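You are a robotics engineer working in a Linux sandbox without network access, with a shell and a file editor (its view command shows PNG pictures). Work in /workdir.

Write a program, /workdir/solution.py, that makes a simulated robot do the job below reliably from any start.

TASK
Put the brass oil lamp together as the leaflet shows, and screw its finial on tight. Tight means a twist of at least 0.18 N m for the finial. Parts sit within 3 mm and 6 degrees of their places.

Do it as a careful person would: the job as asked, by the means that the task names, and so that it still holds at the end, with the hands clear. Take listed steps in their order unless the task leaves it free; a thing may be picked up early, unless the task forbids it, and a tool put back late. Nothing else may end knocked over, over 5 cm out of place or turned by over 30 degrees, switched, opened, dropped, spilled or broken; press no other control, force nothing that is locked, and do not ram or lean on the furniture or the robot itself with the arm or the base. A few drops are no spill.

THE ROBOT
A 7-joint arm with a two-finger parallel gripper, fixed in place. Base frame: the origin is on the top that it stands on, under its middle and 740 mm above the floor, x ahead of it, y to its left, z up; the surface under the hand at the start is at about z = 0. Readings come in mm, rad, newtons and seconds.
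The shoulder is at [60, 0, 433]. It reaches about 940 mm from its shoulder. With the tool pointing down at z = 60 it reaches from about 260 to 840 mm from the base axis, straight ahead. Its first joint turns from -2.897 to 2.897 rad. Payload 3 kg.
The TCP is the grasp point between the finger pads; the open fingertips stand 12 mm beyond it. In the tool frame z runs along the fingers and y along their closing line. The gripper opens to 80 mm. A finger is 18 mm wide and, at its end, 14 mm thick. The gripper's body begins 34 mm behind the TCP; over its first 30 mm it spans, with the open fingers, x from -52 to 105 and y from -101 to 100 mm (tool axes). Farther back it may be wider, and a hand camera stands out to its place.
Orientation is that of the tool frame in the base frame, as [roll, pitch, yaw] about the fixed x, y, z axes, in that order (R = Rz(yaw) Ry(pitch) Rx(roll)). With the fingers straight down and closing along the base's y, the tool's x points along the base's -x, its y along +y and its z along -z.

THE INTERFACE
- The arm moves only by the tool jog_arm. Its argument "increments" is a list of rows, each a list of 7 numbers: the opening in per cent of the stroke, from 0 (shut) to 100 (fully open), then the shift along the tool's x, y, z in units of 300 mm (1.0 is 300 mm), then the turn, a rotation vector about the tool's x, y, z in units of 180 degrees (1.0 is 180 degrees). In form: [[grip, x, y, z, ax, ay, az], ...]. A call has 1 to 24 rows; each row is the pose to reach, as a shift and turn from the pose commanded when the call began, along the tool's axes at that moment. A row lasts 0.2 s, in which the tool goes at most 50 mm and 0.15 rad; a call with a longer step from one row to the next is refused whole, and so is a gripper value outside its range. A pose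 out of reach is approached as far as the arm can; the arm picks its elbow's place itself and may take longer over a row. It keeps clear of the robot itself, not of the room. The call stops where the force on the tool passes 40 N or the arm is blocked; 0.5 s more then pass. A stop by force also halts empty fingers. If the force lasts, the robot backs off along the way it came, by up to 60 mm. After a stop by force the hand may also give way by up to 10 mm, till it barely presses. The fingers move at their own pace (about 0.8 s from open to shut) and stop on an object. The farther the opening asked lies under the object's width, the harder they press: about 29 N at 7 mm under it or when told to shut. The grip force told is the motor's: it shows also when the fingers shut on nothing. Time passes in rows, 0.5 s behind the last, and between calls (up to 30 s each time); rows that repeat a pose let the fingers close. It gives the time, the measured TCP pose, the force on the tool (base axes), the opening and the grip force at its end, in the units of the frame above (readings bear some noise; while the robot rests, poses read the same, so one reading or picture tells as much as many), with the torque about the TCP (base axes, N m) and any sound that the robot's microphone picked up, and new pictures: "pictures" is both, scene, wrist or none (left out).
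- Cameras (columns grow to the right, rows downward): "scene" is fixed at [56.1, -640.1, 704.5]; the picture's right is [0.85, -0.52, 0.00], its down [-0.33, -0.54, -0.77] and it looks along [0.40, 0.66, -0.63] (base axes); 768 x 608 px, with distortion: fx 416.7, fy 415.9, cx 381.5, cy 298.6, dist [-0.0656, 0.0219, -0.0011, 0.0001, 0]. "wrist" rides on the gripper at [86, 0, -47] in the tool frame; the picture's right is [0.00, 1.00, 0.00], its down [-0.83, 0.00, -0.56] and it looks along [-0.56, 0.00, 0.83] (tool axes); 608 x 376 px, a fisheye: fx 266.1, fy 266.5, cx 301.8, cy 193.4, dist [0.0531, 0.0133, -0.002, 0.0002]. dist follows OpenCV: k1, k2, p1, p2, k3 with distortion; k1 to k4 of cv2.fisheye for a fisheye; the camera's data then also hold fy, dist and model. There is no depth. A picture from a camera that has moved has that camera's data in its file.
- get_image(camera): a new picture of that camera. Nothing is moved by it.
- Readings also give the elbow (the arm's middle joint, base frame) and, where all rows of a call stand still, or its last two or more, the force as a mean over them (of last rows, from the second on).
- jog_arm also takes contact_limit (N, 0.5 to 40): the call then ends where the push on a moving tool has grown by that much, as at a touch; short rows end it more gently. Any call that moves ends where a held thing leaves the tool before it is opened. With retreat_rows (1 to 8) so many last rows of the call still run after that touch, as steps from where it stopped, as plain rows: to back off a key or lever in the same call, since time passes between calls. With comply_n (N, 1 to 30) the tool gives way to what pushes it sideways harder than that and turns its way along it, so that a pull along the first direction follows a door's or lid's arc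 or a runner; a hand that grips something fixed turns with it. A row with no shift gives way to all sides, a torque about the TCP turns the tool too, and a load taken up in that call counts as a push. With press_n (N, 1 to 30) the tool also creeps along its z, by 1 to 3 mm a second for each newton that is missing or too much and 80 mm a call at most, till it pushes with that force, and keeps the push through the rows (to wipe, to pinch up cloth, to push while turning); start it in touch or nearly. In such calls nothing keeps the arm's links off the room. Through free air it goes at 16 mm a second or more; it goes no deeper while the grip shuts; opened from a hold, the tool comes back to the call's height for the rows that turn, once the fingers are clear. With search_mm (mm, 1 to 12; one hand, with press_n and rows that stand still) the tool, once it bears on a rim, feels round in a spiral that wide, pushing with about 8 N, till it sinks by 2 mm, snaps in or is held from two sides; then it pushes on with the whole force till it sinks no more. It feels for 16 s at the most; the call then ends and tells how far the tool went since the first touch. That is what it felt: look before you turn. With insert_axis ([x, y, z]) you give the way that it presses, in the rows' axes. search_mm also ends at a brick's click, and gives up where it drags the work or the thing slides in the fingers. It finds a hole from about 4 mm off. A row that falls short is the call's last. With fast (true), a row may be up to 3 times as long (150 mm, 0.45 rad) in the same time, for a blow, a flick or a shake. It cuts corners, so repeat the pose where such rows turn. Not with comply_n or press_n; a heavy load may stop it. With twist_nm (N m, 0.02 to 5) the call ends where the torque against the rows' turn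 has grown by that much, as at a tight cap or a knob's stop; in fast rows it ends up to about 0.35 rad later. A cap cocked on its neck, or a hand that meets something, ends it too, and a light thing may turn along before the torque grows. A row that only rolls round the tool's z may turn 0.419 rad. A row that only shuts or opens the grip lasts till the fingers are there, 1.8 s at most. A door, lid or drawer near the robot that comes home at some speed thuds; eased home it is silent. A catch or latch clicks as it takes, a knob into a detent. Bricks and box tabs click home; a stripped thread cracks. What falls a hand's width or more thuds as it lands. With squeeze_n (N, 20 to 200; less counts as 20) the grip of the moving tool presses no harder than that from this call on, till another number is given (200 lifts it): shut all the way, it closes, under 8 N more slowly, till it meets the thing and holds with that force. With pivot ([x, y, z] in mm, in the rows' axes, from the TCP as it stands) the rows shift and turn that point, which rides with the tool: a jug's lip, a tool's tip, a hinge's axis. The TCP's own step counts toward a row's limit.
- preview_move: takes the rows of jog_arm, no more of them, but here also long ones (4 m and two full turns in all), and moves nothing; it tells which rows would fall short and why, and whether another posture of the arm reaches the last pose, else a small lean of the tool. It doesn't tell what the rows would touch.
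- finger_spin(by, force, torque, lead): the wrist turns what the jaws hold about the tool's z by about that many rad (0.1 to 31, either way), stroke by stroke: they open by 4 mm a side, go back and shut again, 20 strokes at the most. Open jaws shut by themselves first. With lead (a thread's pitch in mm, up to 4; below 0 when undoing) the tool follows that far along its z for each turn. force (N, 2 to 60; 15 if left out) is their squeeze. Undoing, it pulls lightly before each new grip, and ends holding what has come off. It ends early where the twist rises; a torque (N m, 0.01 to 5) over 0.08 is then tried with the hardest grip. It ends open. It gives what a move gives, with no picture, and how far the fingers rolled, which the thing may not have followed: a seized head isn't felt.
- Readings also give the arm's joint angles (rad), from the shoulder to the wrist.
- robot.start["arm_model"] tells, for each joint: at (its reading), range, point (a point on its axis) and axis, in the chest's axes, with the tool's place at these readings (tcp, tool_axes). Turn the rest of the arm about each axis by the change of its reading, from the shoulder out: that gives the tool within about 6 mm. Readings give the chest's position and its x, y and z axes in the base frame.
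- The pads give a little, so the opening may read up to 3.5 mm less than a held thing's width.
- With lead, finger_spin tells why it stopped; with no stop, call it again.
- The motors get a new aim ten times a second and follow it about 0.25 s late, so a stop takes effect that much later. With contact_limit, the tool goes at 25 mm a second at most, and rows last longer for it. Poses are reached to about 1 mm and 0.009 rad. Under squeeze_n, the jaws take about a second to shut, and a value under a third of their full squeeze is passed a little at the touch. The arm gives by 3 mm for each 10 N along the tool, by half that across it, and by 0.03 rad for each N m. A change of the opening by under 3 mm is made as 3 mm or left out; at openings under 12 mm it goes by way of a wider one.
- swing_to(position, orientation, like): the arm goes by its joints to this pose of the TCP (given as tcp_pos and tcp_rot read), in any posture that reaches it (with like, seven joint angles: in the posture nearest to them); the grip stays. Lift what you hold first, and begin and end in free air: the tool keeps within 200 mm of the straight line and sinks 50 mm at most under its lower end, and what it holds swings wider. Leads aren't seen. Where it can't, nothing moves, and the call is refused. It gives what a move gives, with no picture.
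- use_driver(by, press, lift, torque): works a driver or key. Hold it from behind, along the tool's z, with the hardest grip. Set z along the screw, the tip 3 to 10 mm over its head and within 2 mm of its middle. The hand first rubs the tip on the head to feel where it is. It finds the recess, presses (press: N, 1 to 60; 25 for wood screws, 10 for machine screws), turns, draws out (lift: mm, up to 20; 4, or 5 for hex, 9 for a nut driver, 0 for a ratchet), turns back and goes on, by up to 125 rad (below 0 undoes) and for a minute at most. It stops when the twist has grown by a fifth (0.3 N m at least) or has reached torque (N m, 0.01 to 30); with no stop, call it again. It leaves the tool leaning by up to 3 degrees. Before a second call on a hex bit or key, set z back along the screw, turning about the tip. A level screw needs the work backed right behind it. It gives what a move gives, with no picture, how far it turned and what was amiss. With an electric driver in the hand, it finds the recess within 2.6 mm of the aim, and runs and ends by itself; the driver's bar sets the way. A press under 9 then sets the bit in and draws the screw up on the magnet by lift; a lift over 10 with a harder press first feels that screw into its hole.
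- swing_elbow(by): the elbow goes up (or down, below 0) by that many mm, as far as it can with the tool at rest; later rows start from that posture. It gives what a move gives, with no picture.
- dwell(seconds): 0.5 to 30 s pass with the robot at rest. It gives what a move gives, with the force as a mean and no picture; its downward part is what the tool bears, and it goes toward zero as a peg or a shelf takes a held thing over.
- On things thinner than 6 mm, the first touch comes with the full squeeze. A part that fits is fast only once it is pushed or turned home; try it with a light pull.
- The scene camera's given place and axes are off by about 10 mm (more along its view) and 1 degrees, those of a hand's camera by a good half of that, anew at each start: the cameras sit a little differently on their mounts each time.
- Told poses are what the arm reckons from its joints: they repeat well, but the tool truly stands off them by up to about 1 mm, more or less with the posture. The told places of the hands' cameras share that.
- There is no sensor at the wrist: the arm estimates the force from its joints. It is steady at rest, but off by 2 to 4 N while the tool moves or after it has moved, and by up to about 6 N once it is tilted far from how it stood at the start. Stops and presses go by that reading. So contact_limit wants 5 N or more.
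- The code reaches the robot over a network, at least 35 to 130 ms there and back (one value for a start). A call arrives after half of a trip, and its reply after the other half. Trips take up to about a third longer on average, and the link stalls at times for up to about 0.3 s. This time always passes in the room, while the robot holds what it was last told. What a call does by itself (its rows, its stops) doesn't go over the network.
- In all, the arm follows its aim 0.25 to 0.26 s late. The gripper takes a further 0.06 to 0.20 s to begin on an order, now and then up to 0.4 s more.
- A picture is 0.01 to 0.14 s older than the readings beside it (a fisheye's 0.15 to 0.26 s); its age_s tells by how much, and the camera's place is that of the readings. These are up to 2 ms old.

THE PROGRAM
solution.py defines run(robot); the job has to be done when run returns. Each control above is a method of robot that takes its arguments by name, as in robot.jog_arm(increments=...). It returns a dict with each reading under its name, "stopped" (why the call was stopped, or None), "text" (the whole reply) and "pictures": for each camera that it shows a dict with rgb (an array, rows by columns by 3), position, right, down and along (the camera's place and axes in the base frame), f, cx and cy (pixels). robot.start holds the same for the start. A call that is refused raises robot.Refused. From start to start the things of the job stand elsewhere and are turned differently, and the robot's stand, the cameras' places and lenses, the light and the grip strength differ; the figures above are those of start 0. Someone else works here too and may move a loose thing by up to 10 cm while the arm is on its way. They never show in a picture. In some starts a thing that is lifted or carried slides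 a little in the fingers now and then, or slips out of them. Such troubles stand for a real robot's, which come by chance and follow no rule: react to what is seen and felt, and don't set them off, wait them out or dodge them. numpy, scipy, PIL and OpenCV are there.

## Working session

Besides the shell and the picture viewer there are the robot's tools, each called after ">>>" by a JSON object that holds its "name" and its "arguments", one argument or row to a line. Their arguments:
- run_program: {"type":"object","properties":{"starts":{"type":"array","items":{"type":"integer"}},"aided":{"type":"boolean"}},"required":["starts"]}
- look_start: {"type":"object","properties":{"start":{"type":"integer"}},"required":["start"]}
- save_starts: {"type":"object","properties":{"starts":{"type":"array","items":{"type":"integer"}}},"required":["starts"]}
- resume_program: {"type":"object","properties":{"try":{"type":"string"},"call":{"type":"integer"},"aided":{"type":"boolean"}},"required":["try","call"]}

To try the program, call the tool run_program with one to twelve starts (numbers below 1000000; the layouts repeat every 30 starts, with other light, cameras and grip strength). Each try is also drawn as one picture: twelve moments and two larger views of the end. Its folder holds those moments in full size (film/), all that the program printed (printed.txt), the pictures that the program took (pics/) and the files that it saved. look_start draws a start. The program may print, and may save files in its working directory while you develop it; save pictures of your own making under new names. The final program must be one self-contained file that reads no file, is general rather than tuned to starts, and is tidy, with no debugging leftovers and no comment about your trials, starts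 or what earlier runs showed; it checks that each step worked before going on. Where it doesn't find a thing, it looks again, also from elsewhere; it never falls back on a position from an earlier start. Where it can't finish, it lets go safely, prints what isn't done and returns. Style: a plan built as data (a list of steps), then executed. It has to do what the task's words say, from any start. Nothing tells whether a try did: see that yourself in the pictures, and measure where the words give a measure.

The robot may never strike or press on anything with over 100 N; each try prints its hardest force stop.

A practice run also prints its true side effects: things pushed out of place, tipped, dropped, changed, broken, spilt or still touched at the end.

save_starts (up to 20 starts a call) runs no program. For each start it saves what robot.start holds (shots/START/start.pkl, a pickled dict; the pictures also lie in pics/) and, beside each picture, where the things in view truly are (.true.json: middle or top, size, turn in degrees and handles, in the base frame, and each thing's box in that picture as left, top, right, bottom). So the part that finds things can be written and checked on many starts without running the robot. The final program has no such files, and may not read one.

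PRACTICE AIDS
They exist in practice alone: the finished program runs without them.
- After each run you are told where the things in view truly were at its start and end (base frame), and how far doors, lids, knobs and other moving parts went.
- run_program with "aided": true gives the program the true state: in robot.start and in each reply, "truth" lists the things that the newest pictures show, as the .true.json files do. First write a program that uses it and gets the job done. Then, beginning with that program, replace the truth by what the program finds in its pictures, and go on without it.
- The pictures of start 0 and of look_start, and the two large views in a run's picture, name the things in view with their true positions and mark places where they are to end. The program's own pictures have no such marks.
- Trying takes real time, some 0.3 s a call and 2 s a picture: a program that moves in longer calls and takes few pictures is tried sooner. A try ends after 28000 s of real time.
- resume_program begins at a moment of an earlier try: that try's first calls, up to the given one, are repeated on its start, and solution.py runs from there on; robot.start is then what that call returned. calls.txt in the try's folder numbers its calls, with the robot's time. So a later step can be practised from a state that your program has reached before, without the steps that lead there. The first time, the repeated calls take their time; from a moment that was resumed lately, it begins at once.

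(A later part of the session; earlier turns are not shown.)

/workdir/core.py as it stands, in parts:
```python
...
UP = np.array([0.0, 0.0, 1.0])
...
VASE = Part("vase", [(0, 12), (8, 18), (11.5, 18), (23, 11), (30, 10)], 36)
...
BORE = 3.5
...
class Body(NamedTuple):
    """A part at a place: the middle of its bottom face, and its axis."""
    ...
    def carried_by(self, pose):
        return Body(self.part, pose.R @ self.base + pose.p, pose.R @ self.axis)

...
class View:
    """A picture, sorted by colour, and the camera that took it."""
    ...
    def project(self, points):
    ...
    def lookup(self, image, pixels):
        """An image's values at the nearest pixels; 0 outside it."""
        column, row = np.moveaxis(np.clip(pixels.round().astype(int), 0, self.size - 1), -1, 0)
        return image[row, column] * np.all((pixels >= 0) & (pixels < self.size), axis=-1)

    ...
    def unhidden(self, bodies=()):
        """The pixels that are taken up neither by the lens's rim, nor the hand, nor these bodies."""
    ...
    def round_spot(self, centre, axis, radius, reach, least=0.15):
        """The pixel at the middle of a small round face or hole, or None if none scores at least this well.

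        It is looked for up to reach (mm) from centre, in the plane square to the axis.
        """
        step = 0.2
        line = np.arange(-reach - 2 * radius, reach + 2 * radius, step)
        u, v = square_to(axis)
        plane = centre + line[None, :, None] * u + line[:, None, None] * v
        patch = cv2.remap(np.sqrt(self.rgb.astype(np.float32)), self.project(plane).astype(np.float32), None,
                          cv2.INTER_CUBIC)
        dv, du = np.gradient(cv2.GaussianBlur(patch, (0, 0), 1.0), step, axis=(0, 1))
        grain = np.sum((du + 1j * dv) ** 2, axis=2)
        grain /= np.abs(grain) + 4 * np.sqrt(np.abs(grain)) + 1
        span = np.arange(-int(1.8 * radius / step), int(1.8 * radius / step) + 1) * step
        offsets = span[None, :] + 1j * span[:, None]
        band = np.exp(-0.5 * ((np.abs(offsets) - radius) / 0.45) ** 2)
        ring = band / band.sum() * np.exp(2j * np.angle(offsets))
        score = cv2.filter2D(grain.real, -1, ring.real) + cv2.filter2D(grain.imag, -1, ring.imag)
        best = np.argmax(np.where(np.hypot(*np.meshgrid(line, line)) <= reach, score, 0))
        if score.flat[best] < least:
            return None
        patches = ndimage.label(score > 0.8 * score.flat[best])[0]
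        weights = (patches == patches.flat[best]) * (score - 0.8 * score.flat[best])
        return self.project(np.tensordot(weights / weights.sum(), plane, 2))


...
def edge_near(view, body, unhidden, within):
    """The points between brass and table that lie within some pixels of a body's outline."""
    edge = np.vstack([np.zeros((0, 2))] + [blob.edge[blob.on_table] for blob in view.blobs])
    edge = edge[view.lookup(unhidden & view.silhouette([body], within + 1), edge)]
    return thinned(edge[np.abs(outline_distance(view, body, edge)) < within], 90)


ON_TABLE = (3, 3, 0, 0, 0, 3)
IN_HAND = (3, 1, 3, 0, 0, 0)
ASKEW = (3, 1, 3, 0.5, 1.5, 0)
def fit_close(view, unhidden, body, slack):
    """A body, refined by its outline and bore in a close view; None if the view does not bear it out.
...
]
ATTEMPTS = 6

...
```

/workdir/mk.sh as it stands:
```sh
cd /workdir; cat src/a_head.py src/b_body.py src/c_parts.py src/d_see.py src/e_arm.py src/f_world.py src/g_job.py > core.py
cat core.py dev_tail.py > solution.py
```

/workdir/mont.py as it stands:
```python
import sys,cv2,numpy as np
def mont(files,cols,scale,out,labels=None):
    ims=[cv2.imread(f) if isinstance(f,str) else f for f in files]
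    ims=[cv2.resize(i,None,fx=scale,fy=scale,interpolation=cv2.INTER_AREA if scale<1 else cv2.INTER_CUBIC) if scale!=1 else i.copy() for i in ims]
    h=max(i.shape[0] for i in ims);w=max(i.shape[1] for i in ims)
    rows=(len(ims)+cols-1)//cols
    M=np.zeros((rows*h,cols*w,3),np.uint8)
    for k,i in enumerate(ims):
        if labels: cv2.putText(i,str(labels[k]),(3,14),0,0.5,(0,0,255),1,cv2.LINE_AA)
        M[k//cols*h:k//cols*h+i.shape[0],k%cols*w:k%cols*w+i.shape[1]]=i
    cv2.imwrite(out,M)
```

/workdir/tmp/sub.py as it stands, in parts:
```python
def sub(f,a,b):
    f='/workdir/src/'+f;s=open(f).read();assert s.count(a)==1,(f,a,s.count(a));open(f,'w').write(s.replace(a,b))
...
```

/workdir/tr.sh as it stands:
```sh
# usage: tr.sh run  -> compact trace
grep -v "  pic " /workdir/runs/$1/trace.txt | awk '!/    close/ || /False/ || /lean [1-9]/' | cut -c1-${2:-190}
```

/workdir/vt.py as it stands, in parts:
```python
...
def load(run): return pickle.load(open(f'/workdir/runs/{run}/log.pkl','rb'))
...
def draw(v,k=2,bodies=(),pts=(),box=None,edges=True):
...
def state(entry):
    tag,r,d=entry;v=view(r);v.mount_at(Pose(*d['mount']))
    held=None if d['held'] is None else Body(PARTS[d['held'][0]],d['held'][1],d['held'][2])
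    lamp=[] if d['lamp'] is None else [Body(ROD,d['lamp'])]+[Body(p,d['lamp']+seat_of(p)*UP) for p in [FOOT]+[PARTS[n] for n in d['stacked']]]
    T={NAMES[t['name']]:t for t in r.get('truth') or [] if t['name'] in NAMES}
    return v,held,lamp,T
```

```bash
cd /workdir && sh tr.sh 041_start237 210 | tail -50; cat runs/041_start237/printed.txt; cat vt.py | head -60
```

```text
 497.2 sits_at cone True real 904 q [-0.4  0.1  0.2  2.4  0.2  0.9 -2.7]
 518.6 take finial moving_grips True q [ 0.5  0.6  0.5  2.5 -1.7  1.2 -0.1] tilt 0.90 gap 26.7 N 25.6
 536.2 put_down []
 541.6 search ['finial']
 557.5 take finial threading_grips True q [ 0.7  0.4  0.   2.5 -0.   0.3  0.1] tilt 0.00 gap 26.5 N 26.2
 559.9   ! swing_to start_thread>enter>sight>visit>travel tcp [512.1  74.6 218.3] gap 0.0 F [3.4, -0.7, 1.4] the held thing left the tool; the commanded pose is now the measured one thud 
 559.9   ! swing off False [-0.   0.1 -0.   2.6  0.   0.5  0.3] [ 0.2  0.1 -0.   2.5  0.   0.5  0.2]
 561.4   X check_hold Failure the finial slipped out of the fingers
 561.4   X travel Failure the finial slipped out of the fingers
 561.4   X visit Failure the finial slipped out of the fingers
 561.4   X sight Failure the finial slipped out of the fingers
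 561.4   X enter Failure the finial slipped out of the fingers
 568.7     height finial None [488.0, -49.0, 11.0]
 571.4     height finial None [488.0, -49.0, 11.0]
 574.7     height finial None [488.0, -49.0, 11.0]
 574.7 sits_at finial False real 1020 q [-0.8 -0.1  0.5  2.6  0.5  0.9 -2.4]
 579.9 search ['finial']
 581.8   X visit OutOfReach no pose for it is in reach and clear
 581.8   X take OutOfReach no pose for it is in reach and clear
 585.8   X visit OutOfReach no pose for it is in reach and clear
 585.8   X take OutOfReach no pose for it is in reach and clear
 587.6   X visit OutOfReach no pose for it is in reach and clear
 587.6   X take OutOfReach no pose for it is in reach and clear
 591.2   X visit OutOfReach no pose for it is in reach and clear
 591.2   X take OutOfReach no pose for it is in reach and clear
 593.3   X visit OutOfReach no pose for it is in reach and clear
 593.3   X take OutOfReach no pose for it is in reach and clear
 596.7   X visit OutOfReach no pose for it is in reach and clear
 596.7   X take OutOfReach no pose for it is in reach and clear
 596.7 sits_at finial False real 1048 q [ 0.2  0.4  0.   1.9 -0.   1.3  0. ]
 598.7   X visit OutOfReach no pose for it is in reach and clear
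 598.7   X take OutOfReach no pose for it is in reach and clear
 602.3   X visit OutOfReach no pose for it is in reach and clear
 602.3   X take OutOfReach no pose for it is in reach and clear
 602.3 sits_at finial False real 1055 q [ 0.2  0.4  0.   1.9 -0.   1.3  0. ]
 604.1   X visit OutOfReach no pose for it is in reach and clear
 604.1   X take OutOfReach no pose for it is in reach and clear
 608.0   X visit OutOfReach no pose for it is in reach and clear
 608.0   X take OutOfReach no pose for it is in reach and clear
 608.0 sits_at finial False real 1063 q [ 0.2  0.4  0.   1.9 -0.   1.3  0. ]
 610.2   X visit OutOfReach no pose for it is in reach and clear
 610.2   X take OutOfReach no pose for it is in reach and clear
 614.3   X visit OutOfReach no pose for it is in reach and clear
 614.3   X take OutOfReach no pose for it is in reach and clear
 614.3 sits_at finial False real 1071 q [ 0.2  0.4  0.   1.9 -0.   1.3  0. ]
 616.2   X visit OutOfReach no pose for it is in reach and clear
 616.2   X take OutOfReach no pose for it is in reach and clear
 620.0   X visit OutOfReach no pose for it is in reach and clear
 620.0   X take OutOfReach no pose for it is in reach and clear
 620.0 sits_at finial False real 1077 q [ 0.2  0.4  0.   1.9 -0.   1.3  0. ]
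start the finial on its thread: the finial slipped out of the fingers
start the finial on its thread: there is no room to pick the finial up
start the finial on its thread: there is no room to pick the finial up
start the finial on its thread: there is no room to pick the finial up
start the finial on its thread: there is no room to pick the finial up
start the finial on its thread: there is no room to pick the finial up
Stopped: a step did not work in 6 attempts. Not done: start the finial on its thread; screw the finial tight
from core import *
import pickle
from mont import mont
NAMES={'bell piece':BELL,'vase piece':VASE,'disc piece':DISC,'spool piece':SPOOL,'large oil dish':LARGE_DISH,'ball piece':BALL,'small oil dish':SMALL_DISH,'cone piece':CONE,'finial':FINIAL,'lamp foot':FOOT}
def load(run): return pickle.load(open(f'/workdir/runs/{run}/log.pkl','rb'))
def tool(r): return Pose(np.array(r['tcp_pos'],float),Rotation.from_euler('xyz',r['tcp_rot']).as_matrix())
def view(r): v=View(r['pictures']['wrist'],tool(r),r['finger_gap']);v.rgb=r['pictures']['wrist']['rgb'];return v
def told_mount(v): return Pose(v.tool.R.T@(v.camera.p-v.tool.p),v.tool.R.T@v.camera.R)
def draw(v,k=2,bodies=(),pts=(),box=None,edges=True):
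    im=v.rgb[...,::-1].copy();m=~v.unhidden();im[m]=im[m]*0.8+np.array([40,0,0])
    x0=y0=0
    if box is not None:
        x0,y0,x1,y1=[int(b) for b in box];im=cv2.copyMakeBorder(im,300,300,300,300,0)[y0+300:y1+300,x0+300:x1+300]
    im=cv2.resize(im,None,fx=k,fy=k,interpolation=cv2.INTER_CUBIC)
    f=lambda p:tuple(int(round(c)) for c in (np.array(p)-[x0,y0]+0.5)*k-0.5)
    if edges:
      for b in v.blobs:
        for p,t in zip(b.edge,b.on_table): cv2.circle(im,f(p),0 if k<4 else 1,(0,0,255) if t else (255,0,255),-1)
    for b in bodies:
        if b is None: continue
        for ring in v.project(b.rings(40)): cv2.polylines(im,[np.array([f(p) for p in ring])],True,(255,255,0),1)
    for p in pts:
        if p is not None: cv2.drawMarker(im,f(p),(0,255,0),0,8)
    return im
PARTS={p.name:p for p in NAMES.values()}
def state(entry):
    tag,r,d=entry;v=view(r);v.mount_at(Pose(*d['mount']))
    held=None if d['held'] is None else Body(PARTS[d['held'][0]],d['held'][1],d['held'][2])
    lamp=[] if d['lamp'] is None else [Body(ROD,d['lamp'])]+[Body(p,d['lamp']+seat_of(p)*UP) for p in [FOOT]+[PARTS[n] for n in d['stacked']]]
    T={NAMES[t['name']]:t for t in r.get('truth') or [] if t['name'] in NAMES}
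    return v,held,lamp,T
```

```bash
cd /workdir && cat mont.py && cat > tmp/v238.py <<'E'
import sys; sys.path.insert(0,'/workdir')
from vt import *
L=load('041_start238')
ims=[]
for i,e in enumerate(L):
    tag,r,d=e
    if 140<r['time']<410:
        v,held,lamp,T=state(e)
        t=T.get(VASE)
        print(i,round(r['time'],1),tag,None if t is None else {k:t[k] for k in t if k in('centre','tilt','yaw','size','top')}, None if held is None else np.round(held.axis,2))
E
OMP_NUM_THREADS=1 python tmp/v238.py
```

```text
import sys,cv2,numpy as np
def mont(files,cols,scale,out,labels=None):
    ims=[cv2.imread(f) if isinstance(f,str) else f for f in files]
    ims=[cv2.resize(i,None,fx=scale,fy=scale,interpolation=cv2.INTER_AREA if scale<1 else cv2.INTER_CUBIC) if scale!=1 else i.copy() for i in ims]
    h=max(i.shape[0] for i in ims);w=max(i.shape[1] for i in ims)
    rows=(len(ims)+cols-1)//cols
    M=np.zeros((rows*h,cols*w,3),np.uint8)
    for k,i in enumerate(ims):
        if labels: cv2.putText(i,str(labels[k]),(3,14),0,0.5,(0,0,255),1,cv2.LINE_AA)
        M[k//cols*h:k//cols*h+i.shape[0],k%cols*w:k%cols*w+i.shape[1]]=i
    cv2.imwrite(out,M)
12 143.3 thread>fetch>take {'centre': [647.0, 204.0, 15.0], 'size': [36.0, 36.0, 30.0], 'yaw': -111.0, 'tilt': 0} None
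13 148.4 thread>fetch>take {'centre': [647.0, 204.0, 15.0], 'size': [36.0, 36.0, 30.0], 'yaw': -111.0, 'tilt': 0} None
14 160.2 is_seated>sits_at {'centre': [557.0, 246.0, 16.0], 'size': [36.0, 36.0, 30.0], 'yaw': 0.0, 'tilt': 118} None
15 169.5 thread>fetch>stand_up>take {'centre': [557.0, 246.0, 16.0], 'size': [36.0, 36.0, 30.0], 'yaw': 0.0, 'tilt': 118} None
16 172.3 thread>fetch>stand_up>take {'centre': [557.0, 246.0, 16.0], 'size': [36.0, 36.0, 30.0], 'yaw': 0.0, 'tilt': 118} None
17 177.1 thread>fetch>stand_up>take {'centre': [557.0, 247.0, 16.0], 'size': [36.0, 36.0, 30.0], 'yaw': 0.0, 'tilt': 118} None
18 199.9 thread>fetch>stand_up>put_down {'centre': [323.0, 381.0, 15.0], 'size': [36.0, 36.0, 30.0], 'yaw': 128.0, 'tilt': 0} None
19 204.8 thread>fetch>take {'centre': [323.0, 381.0, 15.0], 'size': [36.0, 36.0, 30.0], 'yaw': 128.0, 'tilt': 0} None
20 207.9 thread>fetch>take {'centre': [323.0, 381.0, 15.0], 'size': [36.0, 36.0, 30.0], 'yaw': 128.0, 'tilt': 0} None
21 213.0 thread>fetch>take {'centre': [323.0, 381.0, 15.0], 'size': [36.0, 36.0, 30.0], 'yaw': 128.0, 'tilt': 0} None
22 219.2 thread>enter>sight {'centre': [482.0, 241.0, 244.0], 'size': [36.0, 36.0, 30.0], 'yaw': 88.0, 'tilt': 0} [ 0.66  0.   -0.75]
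23 235.2 thread>fetch>put_down {'centre': [302.0, 234.0, 15.0], 'size': [36.0, 36.0, 30.0], 'yaw': 108.0, 'tilt': 0} None
24 241.8 thread>fetch>take {'centre': [302.0, 234.0, 15.0], 'size': [36.0, 36.0, 30.0], 'yaw': 108.0, 'tilt': 0} None
25 245.5 thread>fetch>take {'centre': [302.0, 234.0, 15.0], 'size': [36.0, 36.0, 30.0], 'yaw': 108.0, 'tilt': 0} None
26 250.4 thread>fetch>take {'centre': [302.0, 234.0, 15.0], 'size': [36.0, 36.0, 30.0], 'yaw': 108.0, 'tilt': 0} None
27 256.4 thread>enter>sight {'centre': [461.0, 255.0, 244.0], 'size': [36.0, 36.0, 30.0], 'yaw': 88.0, 'tilt': 0} [ 0.66 -0.01 -0.75]
28 263.2 thread>enter>sight {'centre': [481.0, 221.0, 247.0], 'size': [36.0, 36.0, 30.0], 'yaw': 18.0, 'tilt': 6} [ 0.74 -0.29 -0.61]
29 277.6 thread>fetch>put_down {'centre': [298.0, 321.0, 15.0], 'size': [36.0, 36.0, 30.0], 'yaw': 40.0, 'tilt': 0} None
30 286.4 thread>fetch>take {'centre': [298.0, 321.0, 15.0], 'size': [36.0, 36.0, 30.0], 'yaw': 40.0, 'tilt': 0} None
31 289.7 thread>fetch>take {'centre': [298.0, 321.0, 15.0], 'size': [36.0, 36.0, 30.0], 'yaw': 40.0, 'tilt': 0} None
32 294.9 thread>fetch>take {'centre': [297.0, 320.0, 15.0], 'size': [36.0, 36.0, 30.0], 'yaw': 40.0, 'tilt': 0} None
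33 309.5 thread>enter>sight {'centre': [484.0, 198.0, 244.0], 'size': [36.0, 36.0, 30.0], 'yaw': -110.0, 'tilt': 0} [ 0.66 -0.   -0.75]
34 313.9 thread>enter>sight {'centre': [463.0, 194.0, 249.0], 'size': [36.0, 36.0, 30.0], 'yaw': -140.0, 'tilt': 8} [ 0.76 -0.26 -0.59]
35 330.4 thread>fetch>put_down {'centre': [333.0, 369.0, 15.0], 'size': [36.0, 36.0, 30.0], 'yaw': -80.0, 'tilt': 0} None
36 339.6 thread>fetch>take {'centre': [333.0, 369.0, 15.0], 'size': [36.0, 36.0, 30.0], 'yaw': -80.0, 'tilt': 0} None
37 343.0 thread>fetch>take {'centre': [333.0, 369.0, 15.0], 'size': [36.0, 36.0, 30.0], 'yaw': -80.0, 'tilt': 0} None
38 348.1 thread>fetch>take {'centre': [333.0, 369.0, 15.0], 'size': [36.0, 36.0, 30.0], 'yaw': -80.0, 'tilt': 0} None
39 363.0 is_seated>sits_at {'centre': [294.0, 384.0, 15.0], 'size': [36.0, 36.0, 30.0], 'yaw': -79.0, 'tilt': 0} None
40 368.6 is_seated>sits_at {'centre': [294.0, 384.0, 15.0], 'size': [36.0, 36.0, 30.0], 'yaw': -79.0, 'tilt': 0} None
41 376.9 is_seated>sits_at {'centre': [294.0, 384.0, 15.0], 'size': [36.0, 36.0, 30.0], 'yaw': -79.0, 'tilt': 0} None
42 383.6 thread>fetch>find>search>look_down_on {'centre': [294.0, 384.0, 15.0], 'size': [36.0, 36.0, 30.0], 'yaw': -79.0, 'tilt': 0} None
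43 390.6 thread>fetch>take {'centre': [294.0, 384.0, 15.0], 'size': [36.0, 36.0, 30.0], 'yaw': -79.0, 'tilt': 0} None
44 393.7 thread>fetch>take {'centre': [294.0, 384.0, 15.0], 'size': [36.0, 36.0, 30.0], 'yaw': -79.0, 'tilt': 0} None
45 398.9 thread>fetch>take {'centre': [294.0, 384.0, 15.0], 'size': [36.0, 36.0, 30.0], 'yaw': -79.0, 'tilt': 0} None
46 406.7 thread>enter>sight {'centre': [435.0, 253.0, 242.0], 'size': [36.0, 36.0, 30.0], 'yaw': -2.0, 'tilt': 2} [ 0.66 -0.01 -0.75]
```

```bash
cd /workdir && cat > tmp/v238b.py <<'E'
import sys; sys.path.insert(0,'/workdir')
from vt import *
L=load('041_start238')
ims=[];lab=[]
for i in (13,21,22,27,33,46):
    v,held,lamp,T=state(L[i])
    t=T[VASE]
    b=Body(VASE,np.array(t['centre'])-15*UP) if held is None else held.carried_by(v.tool)
    c=v.project(b.middle)
    ims.append(draw(v,3,[b],box=(c[0]-85,c[1]-75,c[0]+85,c[1]+75)));lab.append(i)
mont(ims,3,1,'tmp/m.png',lab)
E
OMP_NUM_THREADS=1 python tmp/v238b.py
```

```text
(no output)
```

View /workdir/tmp/m.png

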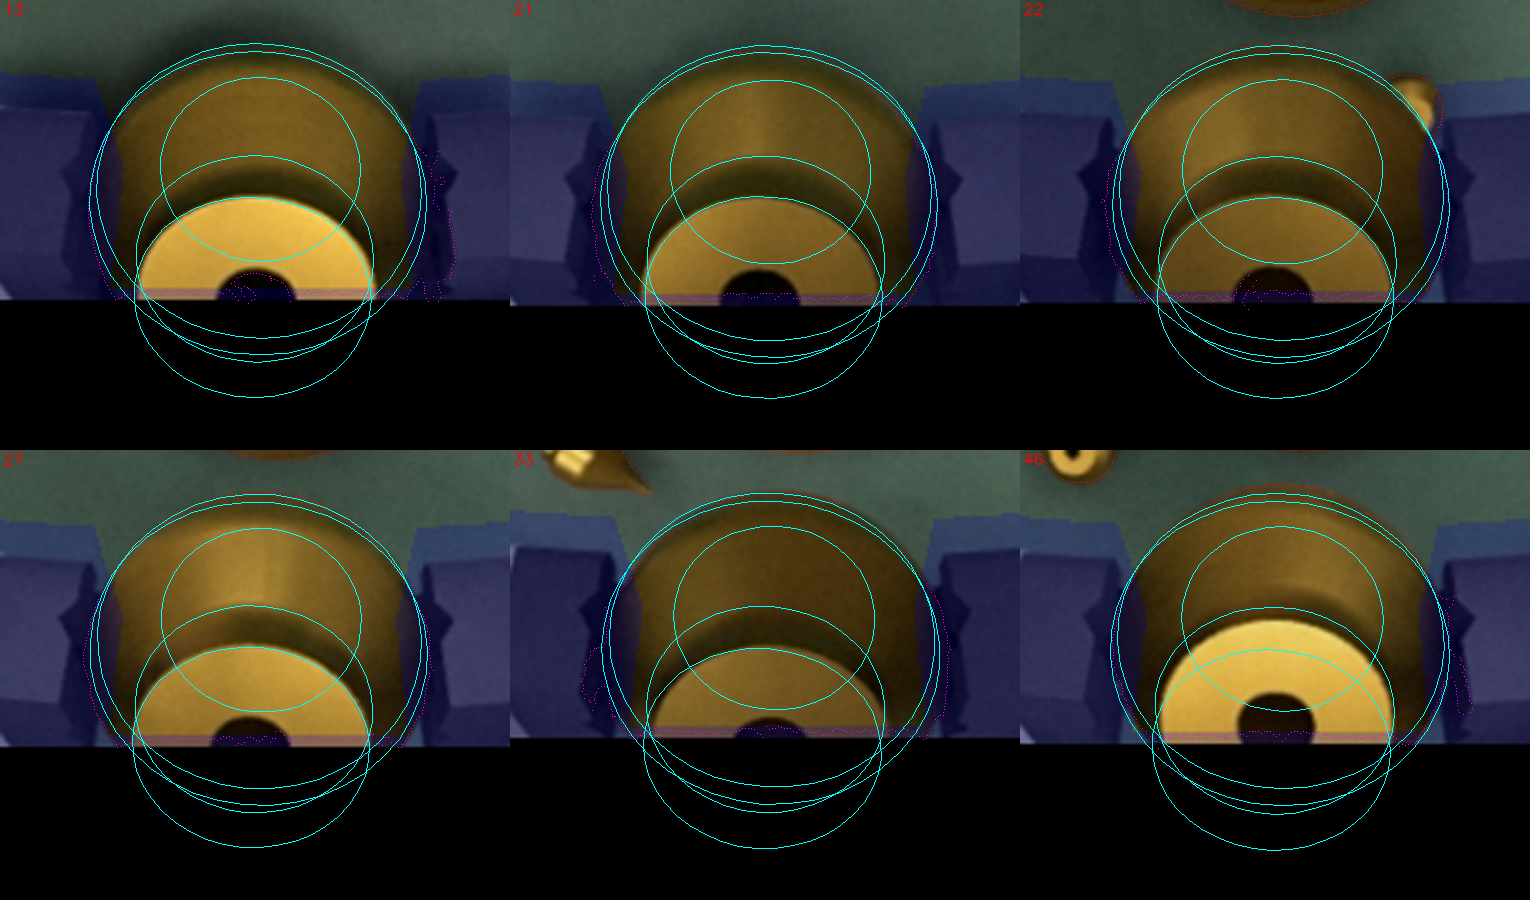

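```bash
cd /workdir && cat > tmp/v238c.py <<'E'
import sys; sys.path.insert(0,'/workdir')
from vt import *
np.set_printoptions(suppress=True,precision=1)
L=load('041_start238')
ims=[];lab=[]
for i in (13,21,22,27,33,46):
    v,held,lamp,T=state(L[i])
    t=T[VASE]
    b=Body(VASE,np.array(t['centre'])-15*UP) if held is None else held.carried_by(v.tool)
    bore=v.round_spot(b.top,b.axis,BORE-0.1,8,0.22)
    un=v.unhidden(lamp)
    print(i,'pred',v.project(b.top),'bore',bore,'edge',len(edge_near(v,b,un,6)))
    for nm,s in (('table',ON_TABLE),('hand',IN_HAND),('askew',ASKEW)):
        c=fit_close(v,un,b,s)
        print('   ',nm,None if c is None else (c.middle-t['centre'],np.degrees(np.arccos(min(1,c.axis[2]))).round(0)))
E
OMP_NUM_THREADS=1 python tmp/v238c.py
```

```text
13 pred [290.6 376.4] bore [267.8 364.4] edge 51
    table None
    hand (array([ -1.2,   3.6, -13.5]), np.float64(0.0))
    askew (array([ 1.6, -0.7,  3.6]), np.float64(21.0))
21 pred [293.  374.4] bore [266.7 364.4] edge 51
    table None
    hand (array([  1.1,   3. , -11.3]), np.float64(0.0))
    askew (array([ 1.9, -0.8,  1.6]), np.float64(20.0))
22 pred [292.6 375.6] bore [316.1 364.5] edge 50
    table None
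    hand (array([  2. ,   1.3, -10.1]), np.float64(0.0))
    askew (array([-0.7,  1.5, -3.2]), np.float64(20.0))
27 pred [291.  377.4] bore [267.6 364.3] edge 52
    table None
    hand (array([  0.4,   3.2, -11.5]), np.float64(0.0))
    askew (array([ 1.3, -0.1, -0.4]), np.float64(19.0))
33 pred [288.4 380.8] bore [270.2 364.2] edge 50
    table None
    hand (array([  3. ,  -2.5, -15.8]), np.float64(0.0))
    askew (array([-1. , -1.6, -2.3]), np.float64(18.0))
46 pred [290.1 379.3] bore [291.8 370. ] edge 57
    table None
    hand (array([-0.6,  1.3, -3.6]), np.float64(0.0))
    askew (array([-0.1,  0.4,  0.1]), np.float64(4.0))
```

```bash
cd /workdir && cp core.py tmp/core_old.py && cat tmp/sub.py && cat > tmp/e50.py <<'E'
import sys; sys.path.insert(0,'/workdir/tmp')
from sub import *
sub('src/d_see.py','''        patch = cv2.remap(np.sqrt(self.rgb.astype(np.float32)), self.project(plane).astype(np.float32), None,
                          cv2.INTER_CUBIC)
''','''        pixels = self.project(plane).astype(np.float32)
        patch = cv2.remap(np.sqrt(self.rgb.astype(np.float32)), pixels, None, cv2.INTER_CUBIC,
                          borderMode=cv2.BORDER_REPLICATE)
        shown = self.lookup(np.ones(self.size[::-1]), pixels)
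''')
sub('src/d_see.py','''        grain = np.sum((du + 1j * dv) ** 2, axis=2)
''','''        grain = np.sum((du + 1j * dv) ** 2, axis=2) * shown
''')
sub('src/d_see.py','''        ring = band / band.sum() * np.exp(2j * np.angle(offsets))
        score = cv2.filter2D(grain.real, -1, ring.real) + cv2.filter2D(grain.imag, -1, ring.imag)
''','''        ring = band * np.exp(2j * np.angle(offsets))
        score = cv2.filter2D(grain.real, -1, ring.real) + cv2.filter2D(grain.imag, -1, ring.imag)
        score /= np.maximum(cv2.filter2D(shown, -1, band), 0.4 * band.sum())
''')
E
python tmp/e50.py && sh mk.sh && OMP_NUM_THREADS=1 python tmp/v238c.py
```

```text
def sub(f,a,b):
    f='/workdir/src/'+f;s=open(f).read();assert s.count(a)==1,(f,a,s.count(a));open(f,'w').write(s.replace(a,b))
def cut(f,a,b,new):
    f='/workdir/src/'+f;s=open(f).read();i=s.index(a);j=s.index(b,i) if b else len(s);open(f,'w').write(s[:i]+new+s[j:])Traceback (most recent call last):
  File "/workdir/tmp/e50.py", line 3, in <module>
    sub('src/d_see.py','''        patch = cv2.remap(np.sqrt(self.rgb.astype(np.float32)), self.project(plane).astype(np.float32), None,
    ~~~^^^^^^^^^^^^^^^^^^^^^^^^^^^^^^^^^^^^^^^^^^^^^^^^^^^^^^^^^^^^^^^^^^^^^^^^^^^^^^^^^^^^^^^^^^^^^^^^^^^^^^^^^^^^^^^^^^^^^^^^^^^^^^^^
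                              cv2.INTER_CUBIC)
                              ^^^^^^^^^^^^^^^^
    ...<3 lines>...
            shown = self.lookup(np.ones(self.size[::-1]), pixels)
            ^^^^^^^^^^^^^^^^^^^^^^^^^^^^^^^^^^^^^^^^^^^^^^^^^^^^^
    ''')
    ^^^^
  File "/workdir/tmp/sub.py", line 2, in sub
    f='/workdir/src/'+f;s=open(f).read();assert s.count(a)==1,(f,a,s.count(a));open(f,'w').write(s.replace(a,b))
                          ~~~~^^^
FileNotFoundError: [Errno 2] No such file or directory: '/workdir/src/src/d_see.py'
```

```bash
cd /workdir && sed -i "s#'src/d_see.py'#'d_see.py'#" tmp/e50.py && python tmp/e50.py && sh mk.sh && OMP_NUM_THREADS=1 python tmp/v238c.py
cat > tmp/cmpfit.py <<'E'
import sys; sys.path.insert(0,'/workdir'); sys.path.insert(0,'/workdir/tmp')
from vt import *
import core, core_old, glob, os
np.set_printoptions(suppress=True,precision=1)
new=core.View.round_spot; old=core_old.View.round_spot
n=0;ch=0
for run in sorted(glob.glob('/workdir/runs/041_*')):
    L=load(os.path.basename(run))
    for i,e in enumerate(L):
        tag,r,d=e
        if not tag.endswith('sight'): continue
        v,held,lamp,T=state(e)
        b=held.carried_by(v.tool); t=T.get(held.part)
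        if t is None: continue
        res=[]
        un=v.unhidden(lamp)
        for f in (old,new):
            core.View.round_spot=f
            found=fit_close(v,un,b,ASKEW)
            if found is None or found.axis@b.axis>np.cos(0.09): found=fit_close(v,un,b,IN_HAND) or b
            res.append(found)
        n+=1
        dd=np.linalg.norm(res[0].base-res[1].base)
        if held.part is VASE or dd>0.3:
            print(os.path.basename(run),i,held.part.name,'top px',v.project(b.top),'tilt',t['tilt'],[(f.middle-t['centre'],round(np.degrees(np.arccos(min(1,f.axis[2]))))) for f in res])
print(n)
E
OMP_NUM_THREADS=1 python tmp/cmpfit.py
```

```text
13 pred [290.6 376.4] bore [291.9 377.1] edge 51
    table (array([-0.4,  0.1,  0. ]), np.float64(0.0))
    hand (array([-0.6,  1. , -1.4]), np.float64(0.0))
    askew (array([-0.5,  0.5,  0.4]), np.float64(2.0))
21 pred [293.  374.4] bore [291.7 375.4] edge 51
    table (array([ 0.4,  0.3, -0. ]), np.float64(0.0))
    hand (array([ 0.6,  1. , -1.3]), np.float64(0.0))
    askew (array([ 0.5,  0.8, -0.5]), np.float64(1.0))
22 pred [292.6 375.6] bore [291.7 375.4] edge 50
    table (array([ 0.1,  0.4, -0.3]), np.float64(0.0))
    hand (array([ 0.1,  0.4, -0.5]), np.float64(0.0))
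    askew (array([-0.2,  0.3,  0.7]), np.float64(1.0))
27 pred [291.  377.4] bore [291.1 377.4] edge 52
    table (array([-0.3,  0.8,  0.2]), np.float64(0.0))
    hand (array([-0.2,  1. , -0.2]), np.float64(0.0))
    askew (array([-0.1,  1.2, -0.9]), np.float64(1.0))
33 pred [288.4 380.8] bore [291.5 380.1] edge 50
    table (array([-0. , -0.2, -0.1]), np.float64(0.0))
    hand (array([ 0.5, -0.6, -1.2]), np.float64(0.0))
    askew (array([ 0.7, -0.7, -1.8]), np.float64(1.0))
46 pred [290.1 379.3] bore [291.8 370.8] edge 57
    table None
    hand (array([-0.5,  1.2, -3. ]), np.float64(0.0))
    askew (array([-0.2,  0.4,  0.2]), np.float64(3.0))
041_start122 14 vase top px [312.6 329.6] tilt 0 [(array([ 0.1,  0.5, -1. ]), 0), (array([ 0.1,  0.5, -1. ]), 0)]
041_start227 14 vase top px [308.5 318.9] tilt 0 [(array([ 0.7, -0.2,  0.4]), 0), (array([ 0.7, -0.2,  0.4]), 0)]
041_start229 13 vase top px [294.3 325.7] tilt 0 [(array([ 0. , -0.3, -0.3]), 0), (array([ 0. , -0.3, -0.3]), 0)]
041_start234 14 vase top px [308.1 328.3] tilt 0 [(array([-0. , -0.1, -0.5]), 0), (array([-0. , -0.1, -0.5]), 0)]
041_start235 14 vase top px [303.6 343.2] tilt 0 [(array([ 0.8, -0.5, -1.2]), 0), (array([ 0.8, -0.5, -1.2]), 0)]
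041_start236 14 vase top px [299.1 319. ] tilt 0 [(array([-0.3, -1.3,  0.2]), 0), (array([-0.3, -1.3,  0.2]), 0)]
041_start237 14 vase top px [304.4 338.7] tilt 1 [(array([ 0.4,  0.2, -1.5]), 0), (array([ 0.4,  0.2, -1.5]), 0)]
041_start238 22 vase top px [292.6 375.6] tilt 0 [(array([-0.7,  1.5, -3.2]), 20), (array([ 0.1,  0.4, -0.5]), 0)]
041_start238 27 vase top px [291.  377.4] tilt 0 [(array([ 1.3, -0.1, -0.4]), 19), (array([-0.2,  1. , -0.2]), 0)]
041_start238 28 vase top px [267.7 364.4] tilt 6 [(array([-0.1, -1.5,  3.6]), 17), (array([0.5, 0.3, 0.8]), 4)]
041_start238 33 vase top px [288.4 380.8] tilt 0 [(array([-1. , -1.6, -2.3]), 18), (array([ 0.5, -0.6, -1.2]), 0)]
041_start238 34 vase top px [270.2 364.3] tilt 8 [(array([-0.8, -0.6,  2.2]), 15), (array([ 0.9, -0.6,  0.7]), 5)]
041_start238 46 vase top px [290.1 379.3] tilt 2 [(array([-0.6,  1.3, -3.6]), 0), (array([-0.5,  1.2, -3. ]), 0)]
041_start238 56 spool top px [292.2 366.3] tilt 0 [(array([-0.1,  1. , -1.6]), 0), (array([-0.3,  0.8, -0.6]), 0)]
041_start239 14 vase top px [273.3 337.5] tilt 0 [(array([-0.6, -1.1, -0.7]), 0), (array([-0.6, -1.1, -0.7]), 0)]
041_start242 15 vase top px [301.3 325.1] tilt 0 [(array([-0.4,  0.6, -0.2]), 0), (array([-0.4,  0.6, -0.2]), 0)]
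041_start257 14 vase top px [304.1 323.1] tilt 0 [(array([0.2, 0.3, 0.9]), 0), (array([0.2, 0.3, 0.9]), 0)]
041_start259 13 vase top px [311.5 337.4] tilt 1 [(array([-0.1, -0.6, -1.4]), 0), (array([-0.1, -0.6, -1.4]), 0)]
112
```

```bash
cd /workdir && cat > tmp/v238d.py <<'E'
import sys; sys.path.insert(0,'/workdir')
from vt import *
np.set_printoptions(suppress=True,precision=1)
for run,idx in (('041_start238',(22,27,33)),('041_start235',(14,)),('041_start239',(14,)),('041_start259',(13,))):
  L=load(run)
  for i in idx:
    v,held,lamp,T=state(L[i])
    b=held.carried_by(v.tool);t=T[VASE]
    row=v.project(b.top)[1]
    full=L[i][1]['pictures']['wrist']['rgb']
    for over in (-6,0,4,8,12,18,25):
        n=int(row-over)
        if n>376: continue
        L[i][1]['pictures']['wrist']['rgb']=full[:n]
        v,held,lamp,T=state(L[i])
        bore=v.round_spot(b.top,b.axis,BORE-0.1,8,0.22)
        un=v.unhidden(lamp)
        found=fit_close(v,un,b,ASKEW)
        if found is None or found.axis@b.axis>np.cos(0.09): found=fit_close(v,un,b,IN_HAND) or b
        print(run,i,over,None if bore is None else bore-v.project(b.top),found.middle-t['centre'],round(np.degrees(np.arccos(min(1,found.axis[2])))))
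E
OMP_NUM_THREADS=1 python tmp/v238d.py
```

```text
041_start238 22 0 [-0.9 -0.3] [ 0.2  0.4 -0.5] 0
041_start238 22 4 [-0.9 -0.7] [ 0.2  0.5 -0.8] 0
041_start238 22 8 [-0.9 -1. ] [ 0.3  0.5 -1.1] 0
041_start238 22 12 None [ 0.4  0.6 -2.1] 0
041_start238 22 18 [ 17.3 -18.2] [-0.8  1.  -3.6] 18
041_start238 22 25 [  9.6 -22.4] [-0.9  0.3 -2.7] 18
041_start238 27 4 [ 0.1 -0.4] [-0.2  1.1 -0.5] 0
041_start238 27 8 [-0.2 -0.8] [-0.1  1.1 -0.7] 0
041_start238 27 12 None [-0.   1.4 -2.4] 0
041_start238 27 18 [ 18.5 -17.9] [-1.6  0.4 -1.6] 18
041_start238 27 25 [ 11.7 -22. ] [-1.1  0.  -1.8] 18
041_start238 33 4 [ 3.  -0.7] [ 0.5 -0.6 -1.2] 0
041_start238 33 8 [ 3.2 -1. ] [ 0.6 -0.6 -1.4] 0
041_start238 33 12 None [ 1.  -1.1 -4.5] 0
041_start238 33 18 [-16.8 -17.7] [-1.  -1.5 -2.5] 18
041_start238 33 25 [ -1.1 -22.1] [-0.3 -0.6 -4.1] 15
041_start235 14 -6 [-0.  -1.4] [ 0.8 -0.5 -1.1] 0
041_start235 14 0 [-0.1 -1.6] [ 0.9 -0.5 -1.5] 0
041_start235 14 4 [-0.  -1.7] [ 0.9 -0.5 -1.7] 0
041_start235 14 8 [ 0.1 -2.2] [ 1.  -0.5 -2.1] 0
041_start235 14 12 None [ 0.9 -0.6 -1. ] 0
041_start235 14 18 None [ 0.9 -0.6 -1. ] 0
041_start235 14 25 None [ 0.9 -0.6 -1. ] 0
041_start239 14 -6 [ 0.2 -1. ] [-0.6 -1.  -0.7] 0
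041_start239 14 0 [ 0.2 -1.1] [-0.5 -0.9 -0.9] 0
041_start239 14 4 [ 0.1 -1.3] [-0.5 -0.9 -1.1] 0
041_start239 14 8 [-0.1 -1.8] [-0.4 -0.9 -1.5] 0
041_start239 14 12 None [-0.5 -1.1  1.2] 0
041_start239 14 18 [ 17.6 -18.9] [-2.2 -2.3  0.8] 20
041_start239 14 25 [ 11.3 -22.6] [-1.7 -2.5  0.1] 20
041_start259 13 -6 [-0.4 -8.5] [-0.2 -0.5 -2.1] 0
041_start259 13 0 [-0.5 -7.2] [-0.2 -0.4 -1.8] 0
041_start259 13 4 [-0.4 -7. ] [-0.2 -0.4 -1.8] 0
041_start259 13 8 [-0.3 -7. ] [-0.2 -0.4 -1.7] 0
041_start259 13 12 [-0.4 -7.7] [-0.3 -0.4 -2.5] 0
041_start259 13 18 [-16.8 -18.7] [ 1.9 -0.8 -0.6] 19
041_start259 13 25 None [-0.2 -0.4 -2. ] 0
```

```bash
cd /workdir && cat > tmp/e51.py <<'E'
import sys; sys.path.insert(0,'/workdir/tmp')
from sub import *
sub('d_see.py','''        ring = band * np.exp(2j * np.angle(offsets))
        score = cv2.filter2D(grain.real, -1, ring.real) + cv2.filter2D(grain.imag, -1, ring.imag)
        score /= np.maximum(cv2.filter2D(shown, -1, band), 0.4 * band.sum())
        best = np.argmax(np.where(np.hypot(*np.meshgrid(line, line)) <= reach, score, 0))
        if score.flat[best] < least:
''','''        ring = band / band.sum() * np.exp(2j * np.angle(offsets))
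        share = cv2.filter2D(shown, -1, np.abs(ring))
        score = cv2.filter2D(grain.real, -1, ring.real) + cv2.filter2D(grain.imag, -1, ring.imag)
        score /= np.maximum(share, 0.4)
        away = np.hypot(*np.meshgrid(line, line))
        best = np.argmax(np.where(away <= reach, score, 0))
        if score.flat[best] < least or share.flat[away.argmin()] < 0.2:
''')
sub('g_job.py','ATTEMPTS = 6','ATTEMPTS = 8')
E
python tmp/e51.py && sh mk.sh && OMP_NUM_THREADS=1 python tmp/v238d.py && wc -l runs/041_start238/calls.txt runs/041_start234/calls.txt && sed -n '/def round_spot/,/^def outline_distance/p' core.py
```

```text
041_start238 22 0 [-0.9 -0.3] [ 0.2  0.4 -0.5] 0
041_start238 22 4 [-0.9 -0.7] [ 0.2  0.5 -0.8] 0
041_start238 22 8 [-0.9 -1. ] [ 0.3  0.5 -1.1] 0
041_start238 22 12 None [ 0.4  0.6 -2.1] 0
041_start238 22 18 None [ 0.4  0.6 -2.1] 0
041_start238 22 25 None [ 0.4  0.6 -2.1] 0
041_start238 27 4 [ 0.1 -0.4] [-0.2  1.1 -0.5] 0
041_start238 27 8 [-0.2 -0.8] [-0.1  1.1 -0.7] 0
041_start238 27 12 None [-0.   1.4 -2.4] 0
041_start238 27 18 None [-0.   1.4 -2.4] 0
041_start238 27 25 None [-0.   1.4 -2.4] 0
041_start238 33 4 [ 3.  -0.7] [ 0.5 -0.6 -1.2] 0
041_start238 33 8 [ 3.2 -1. ] [ 0.6 -0.6 -1.4] 0
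041_start238 33 12 None [ 1.  -1.1 -4.5] 0
041_start238 33 18 None [ 1.  -1.1 -4.5] 0
041_start238 33 25 None [ 1.  -1.1 -4.5] 0
041_start235 14 -6 [-0.  -1.4] [ 0.8 -0.5 -1.1] 0
041_start235 14 0 [-0.1 -1.6] [ 0.9 -0.5 -1.5] 0
041_start235 14 4 [-0.  -1.7] [ 0.9 -0.5 -1.7] 0
041_start235 14 8 None [ 0.9 -0.6 -1. ] 0
041_start235 14 12 None [ 0.9 -0.6 -1. ] 0
041_start235 14 18 None [ 0.9 -0.6 -1. ] 0
041_start235 14 25 None [ 0.9 -0.6 -1. ] 0
041_start239 14 -6 [ 0.2 -1. ] [-0.6 -1.  -0.7] 0
041_start239 14 0 [ 0.2 -1.1] [-0.5 -0.9 -0.9] 0
041_start239 14 4 [ 0.1 -1.3] [-0.5 -0.9 -1.1] 0
041_start239 14 8 [-0.1 -1.8] [-0.4 -0.9 -1.5] 0
041_start239 14 12 None [-0.5 -1.1  1.2] 0
041_start239 14 18 None [-0.5 -1.1  1.2] 0
041_start239 14 25 None [-0.5 -1.1  1. ] 0
041_start259 13 -6 [-0.4 -8.5] [-0.2 -0.5 -2.1] 0
041_start259 13 0 [-0.5 -7.2] [-0.2 -0.4 -1.8] 0
041_start259 13 4 [-0.4 -7. ] [-0.2 -0.4 -1.8] 0
041_start259 13 8 None [-0.2 -0.4 -2. ] 0
041_start259 13 12 None [-0.2 -0.4 -2. ] 0
041_start259 13 18 None [-0.2 -0.4 -2. ] 0
041_start259 13 25 None [-0.2 -0.4 -2. ] 0
  561 runs/041_start238/calls.txt
  340 runs/041_start234/calls.txt
  901 total
    def round_spot(self, centre, axis, radius, reach, least=0.15):
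        """The pixel at the middle of a small round face or hole, or None if none scores at least this well.

        It is looked for up to reach (mm) from centre, in the plane square to the axis.
        """
        step = 0.2
        line = np.arange(-reach - 2 * radius, reach + 2 * radius, step)
        u, v = square_to(axis)
        plane = centre + line[None, :, None] * u + line[:, None, None] * v
        pixels = self.project(plane).astype(np.float32)
        patch = cv2.remap(np.sqrt(self.rgb.astype(np.float32)), pixels, None, cv2.INTER_CUBIC,
                          borderMode=cv2.BORDER_REPLICATE)
        shown = self.lookup(np.ones(self.size[::-1]), pixels)
        dv, du = np.gradient(cv2.GaussianBlur(patch, (0, 0), 1.0), step, axis=(0, 1))
        grain = np.sum((du + 1j * dv) ** 2, axis=2) * shown
        grain /= np.abs(grain) + 4 * np.sqrt(np.abs(grain)) + 1
        span = np.arange(-int(1.8 * radius / step), int(1.8 * radius / step) + 1) * step
        offsets = span[None, :] + 1j * span[:, None]
        band = np.exp(-0.5 * ((np.abs(offsets) - radius) / 0.45) ** 2)
        ring = band / band.sum() * np.exp(2j * np.angle(offsets))
        share = cv2.filter2D(shown, -1, np.abs(ring))
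        score = cv2.filter2D(grain.real, -1, ring.real) + cv2.filter2D(grain.imag, -1, ring.imag)
        score /= np.maximum(share, 0.4)
        away = np.hypot(*np.meshgrid(line, line))
        best = np.argmax(np.where(away <= reach, score, 0))
        if score.flat[best] < least or share.flat[away.argmin()] < 0.2:
            return None
        patches = ndimage.label(score > 0.8 * score.flat[best])[0]
        weights = (patches == patches.flat[best]) * (score - 0.8 * score.flat[best])
        return self.project(np.tensordot(weights / weights.sum(), plane, 2))


def outline_distance(view, body, pixels):
```

```bash
cd /workdir && cp core.py solution.py && python -c "import ast;ast.parse(open('solution.py').read())" && awk 'length>120' solution.py | wc -l && mkdir -p tmp/src_v8 && cp src/* tmp/src_v8/ && ls shots/1 shots/1/pics && head -c 900 shots/1/pics/*scene*.true.json; python - <<'E'
import json,glob,cv2,numpy as np,sys
sys.path.insert(0,'/workdir')
from mont import mont
ims=[];lab=[]
for s in range(30):
    f=glob.glob(f'/workdir/shots/{s}/pics/*scene.png')[0]
    T=json.load(open(glob.glob(f'/workdir/shots/{s}/pics/*scene*.true.json')[0]))
    T=T if isinstance(T,list) else T.get('things',T)
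    t=[t for t in T if 'leaf' in t['name']]
    if not t: continue
    l,tp,r,b=[int(x) for x in t[0]['box']]
    im=cv2.imread(f)[max(tp,0):b,max(l,0):r]
    if im.size==0: continue
    ims.append(cv2.resize(im,(250,250),interpolation=cv2.INTER_CUBIC));lab.append(s)
print(lab)
if ims: mont(ims,6,1,'/workdir/tmp/m.png',lab)
E
```

```text
0
shots/1:
pics
start.pkl

shots/1/pics:
000_scene.json
000_scene.png
000_scene.true.json
000_wrist.json
000_wrist.png
000_wrist.true.json
{"time_s": 0.0, "things": [{"name": "lamp foot", "centre": [406.0, 127.0, 103.0], "size": [120.0, 120.0, 207.0], "yaw": 25.0, "tilt": 0, "foot_top_z": [0.0, 207.0], "box": [402, 254, 451, 338]}, {"name": "bell piece", "centre": [570.0, 56.0, 9.0], "size": [40.0, 40.0, 18.0], "yaw": 18.0, "tilt": 0, "foot_top_z": [0.0, 18.0], "box": [486, 339, 504, 355]}, {"name": "vase piece", "centre": [530.0, 247.0, 15.0], "size": [36.0, 36.0, 30.0], "yaw": 139.0, "tilt": 0, "foot_top_z": [0.0, 30.0], "box": [469, 280, 483, 293]}, {"name": "disc piece", "centre": [681.0, 38.0, 6.0], "size": [46.0, 46.0, 12.0], "yaw": 0.0, "tilt": 0, "foot_top_z": [0.0, 12.0], "box": [534, 349, 556, 368]}, {"name": "spool piece", "centre": [471.0, 294.0, 12.0], "size": [24.0, 24.0, 24.0], "yaw": 114.0, "tilt": 0, "foot_top_z": [0.0, 24.0], "box": [450, 267, 459, 280]}, {"name": "large oil dish", "centre": [691.0, 271.0,[1, 2, 3, 4, 6, 7, 8, 9, 11, 12, 14, 15, 16, 19, 23, 24, 25, 29]
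```

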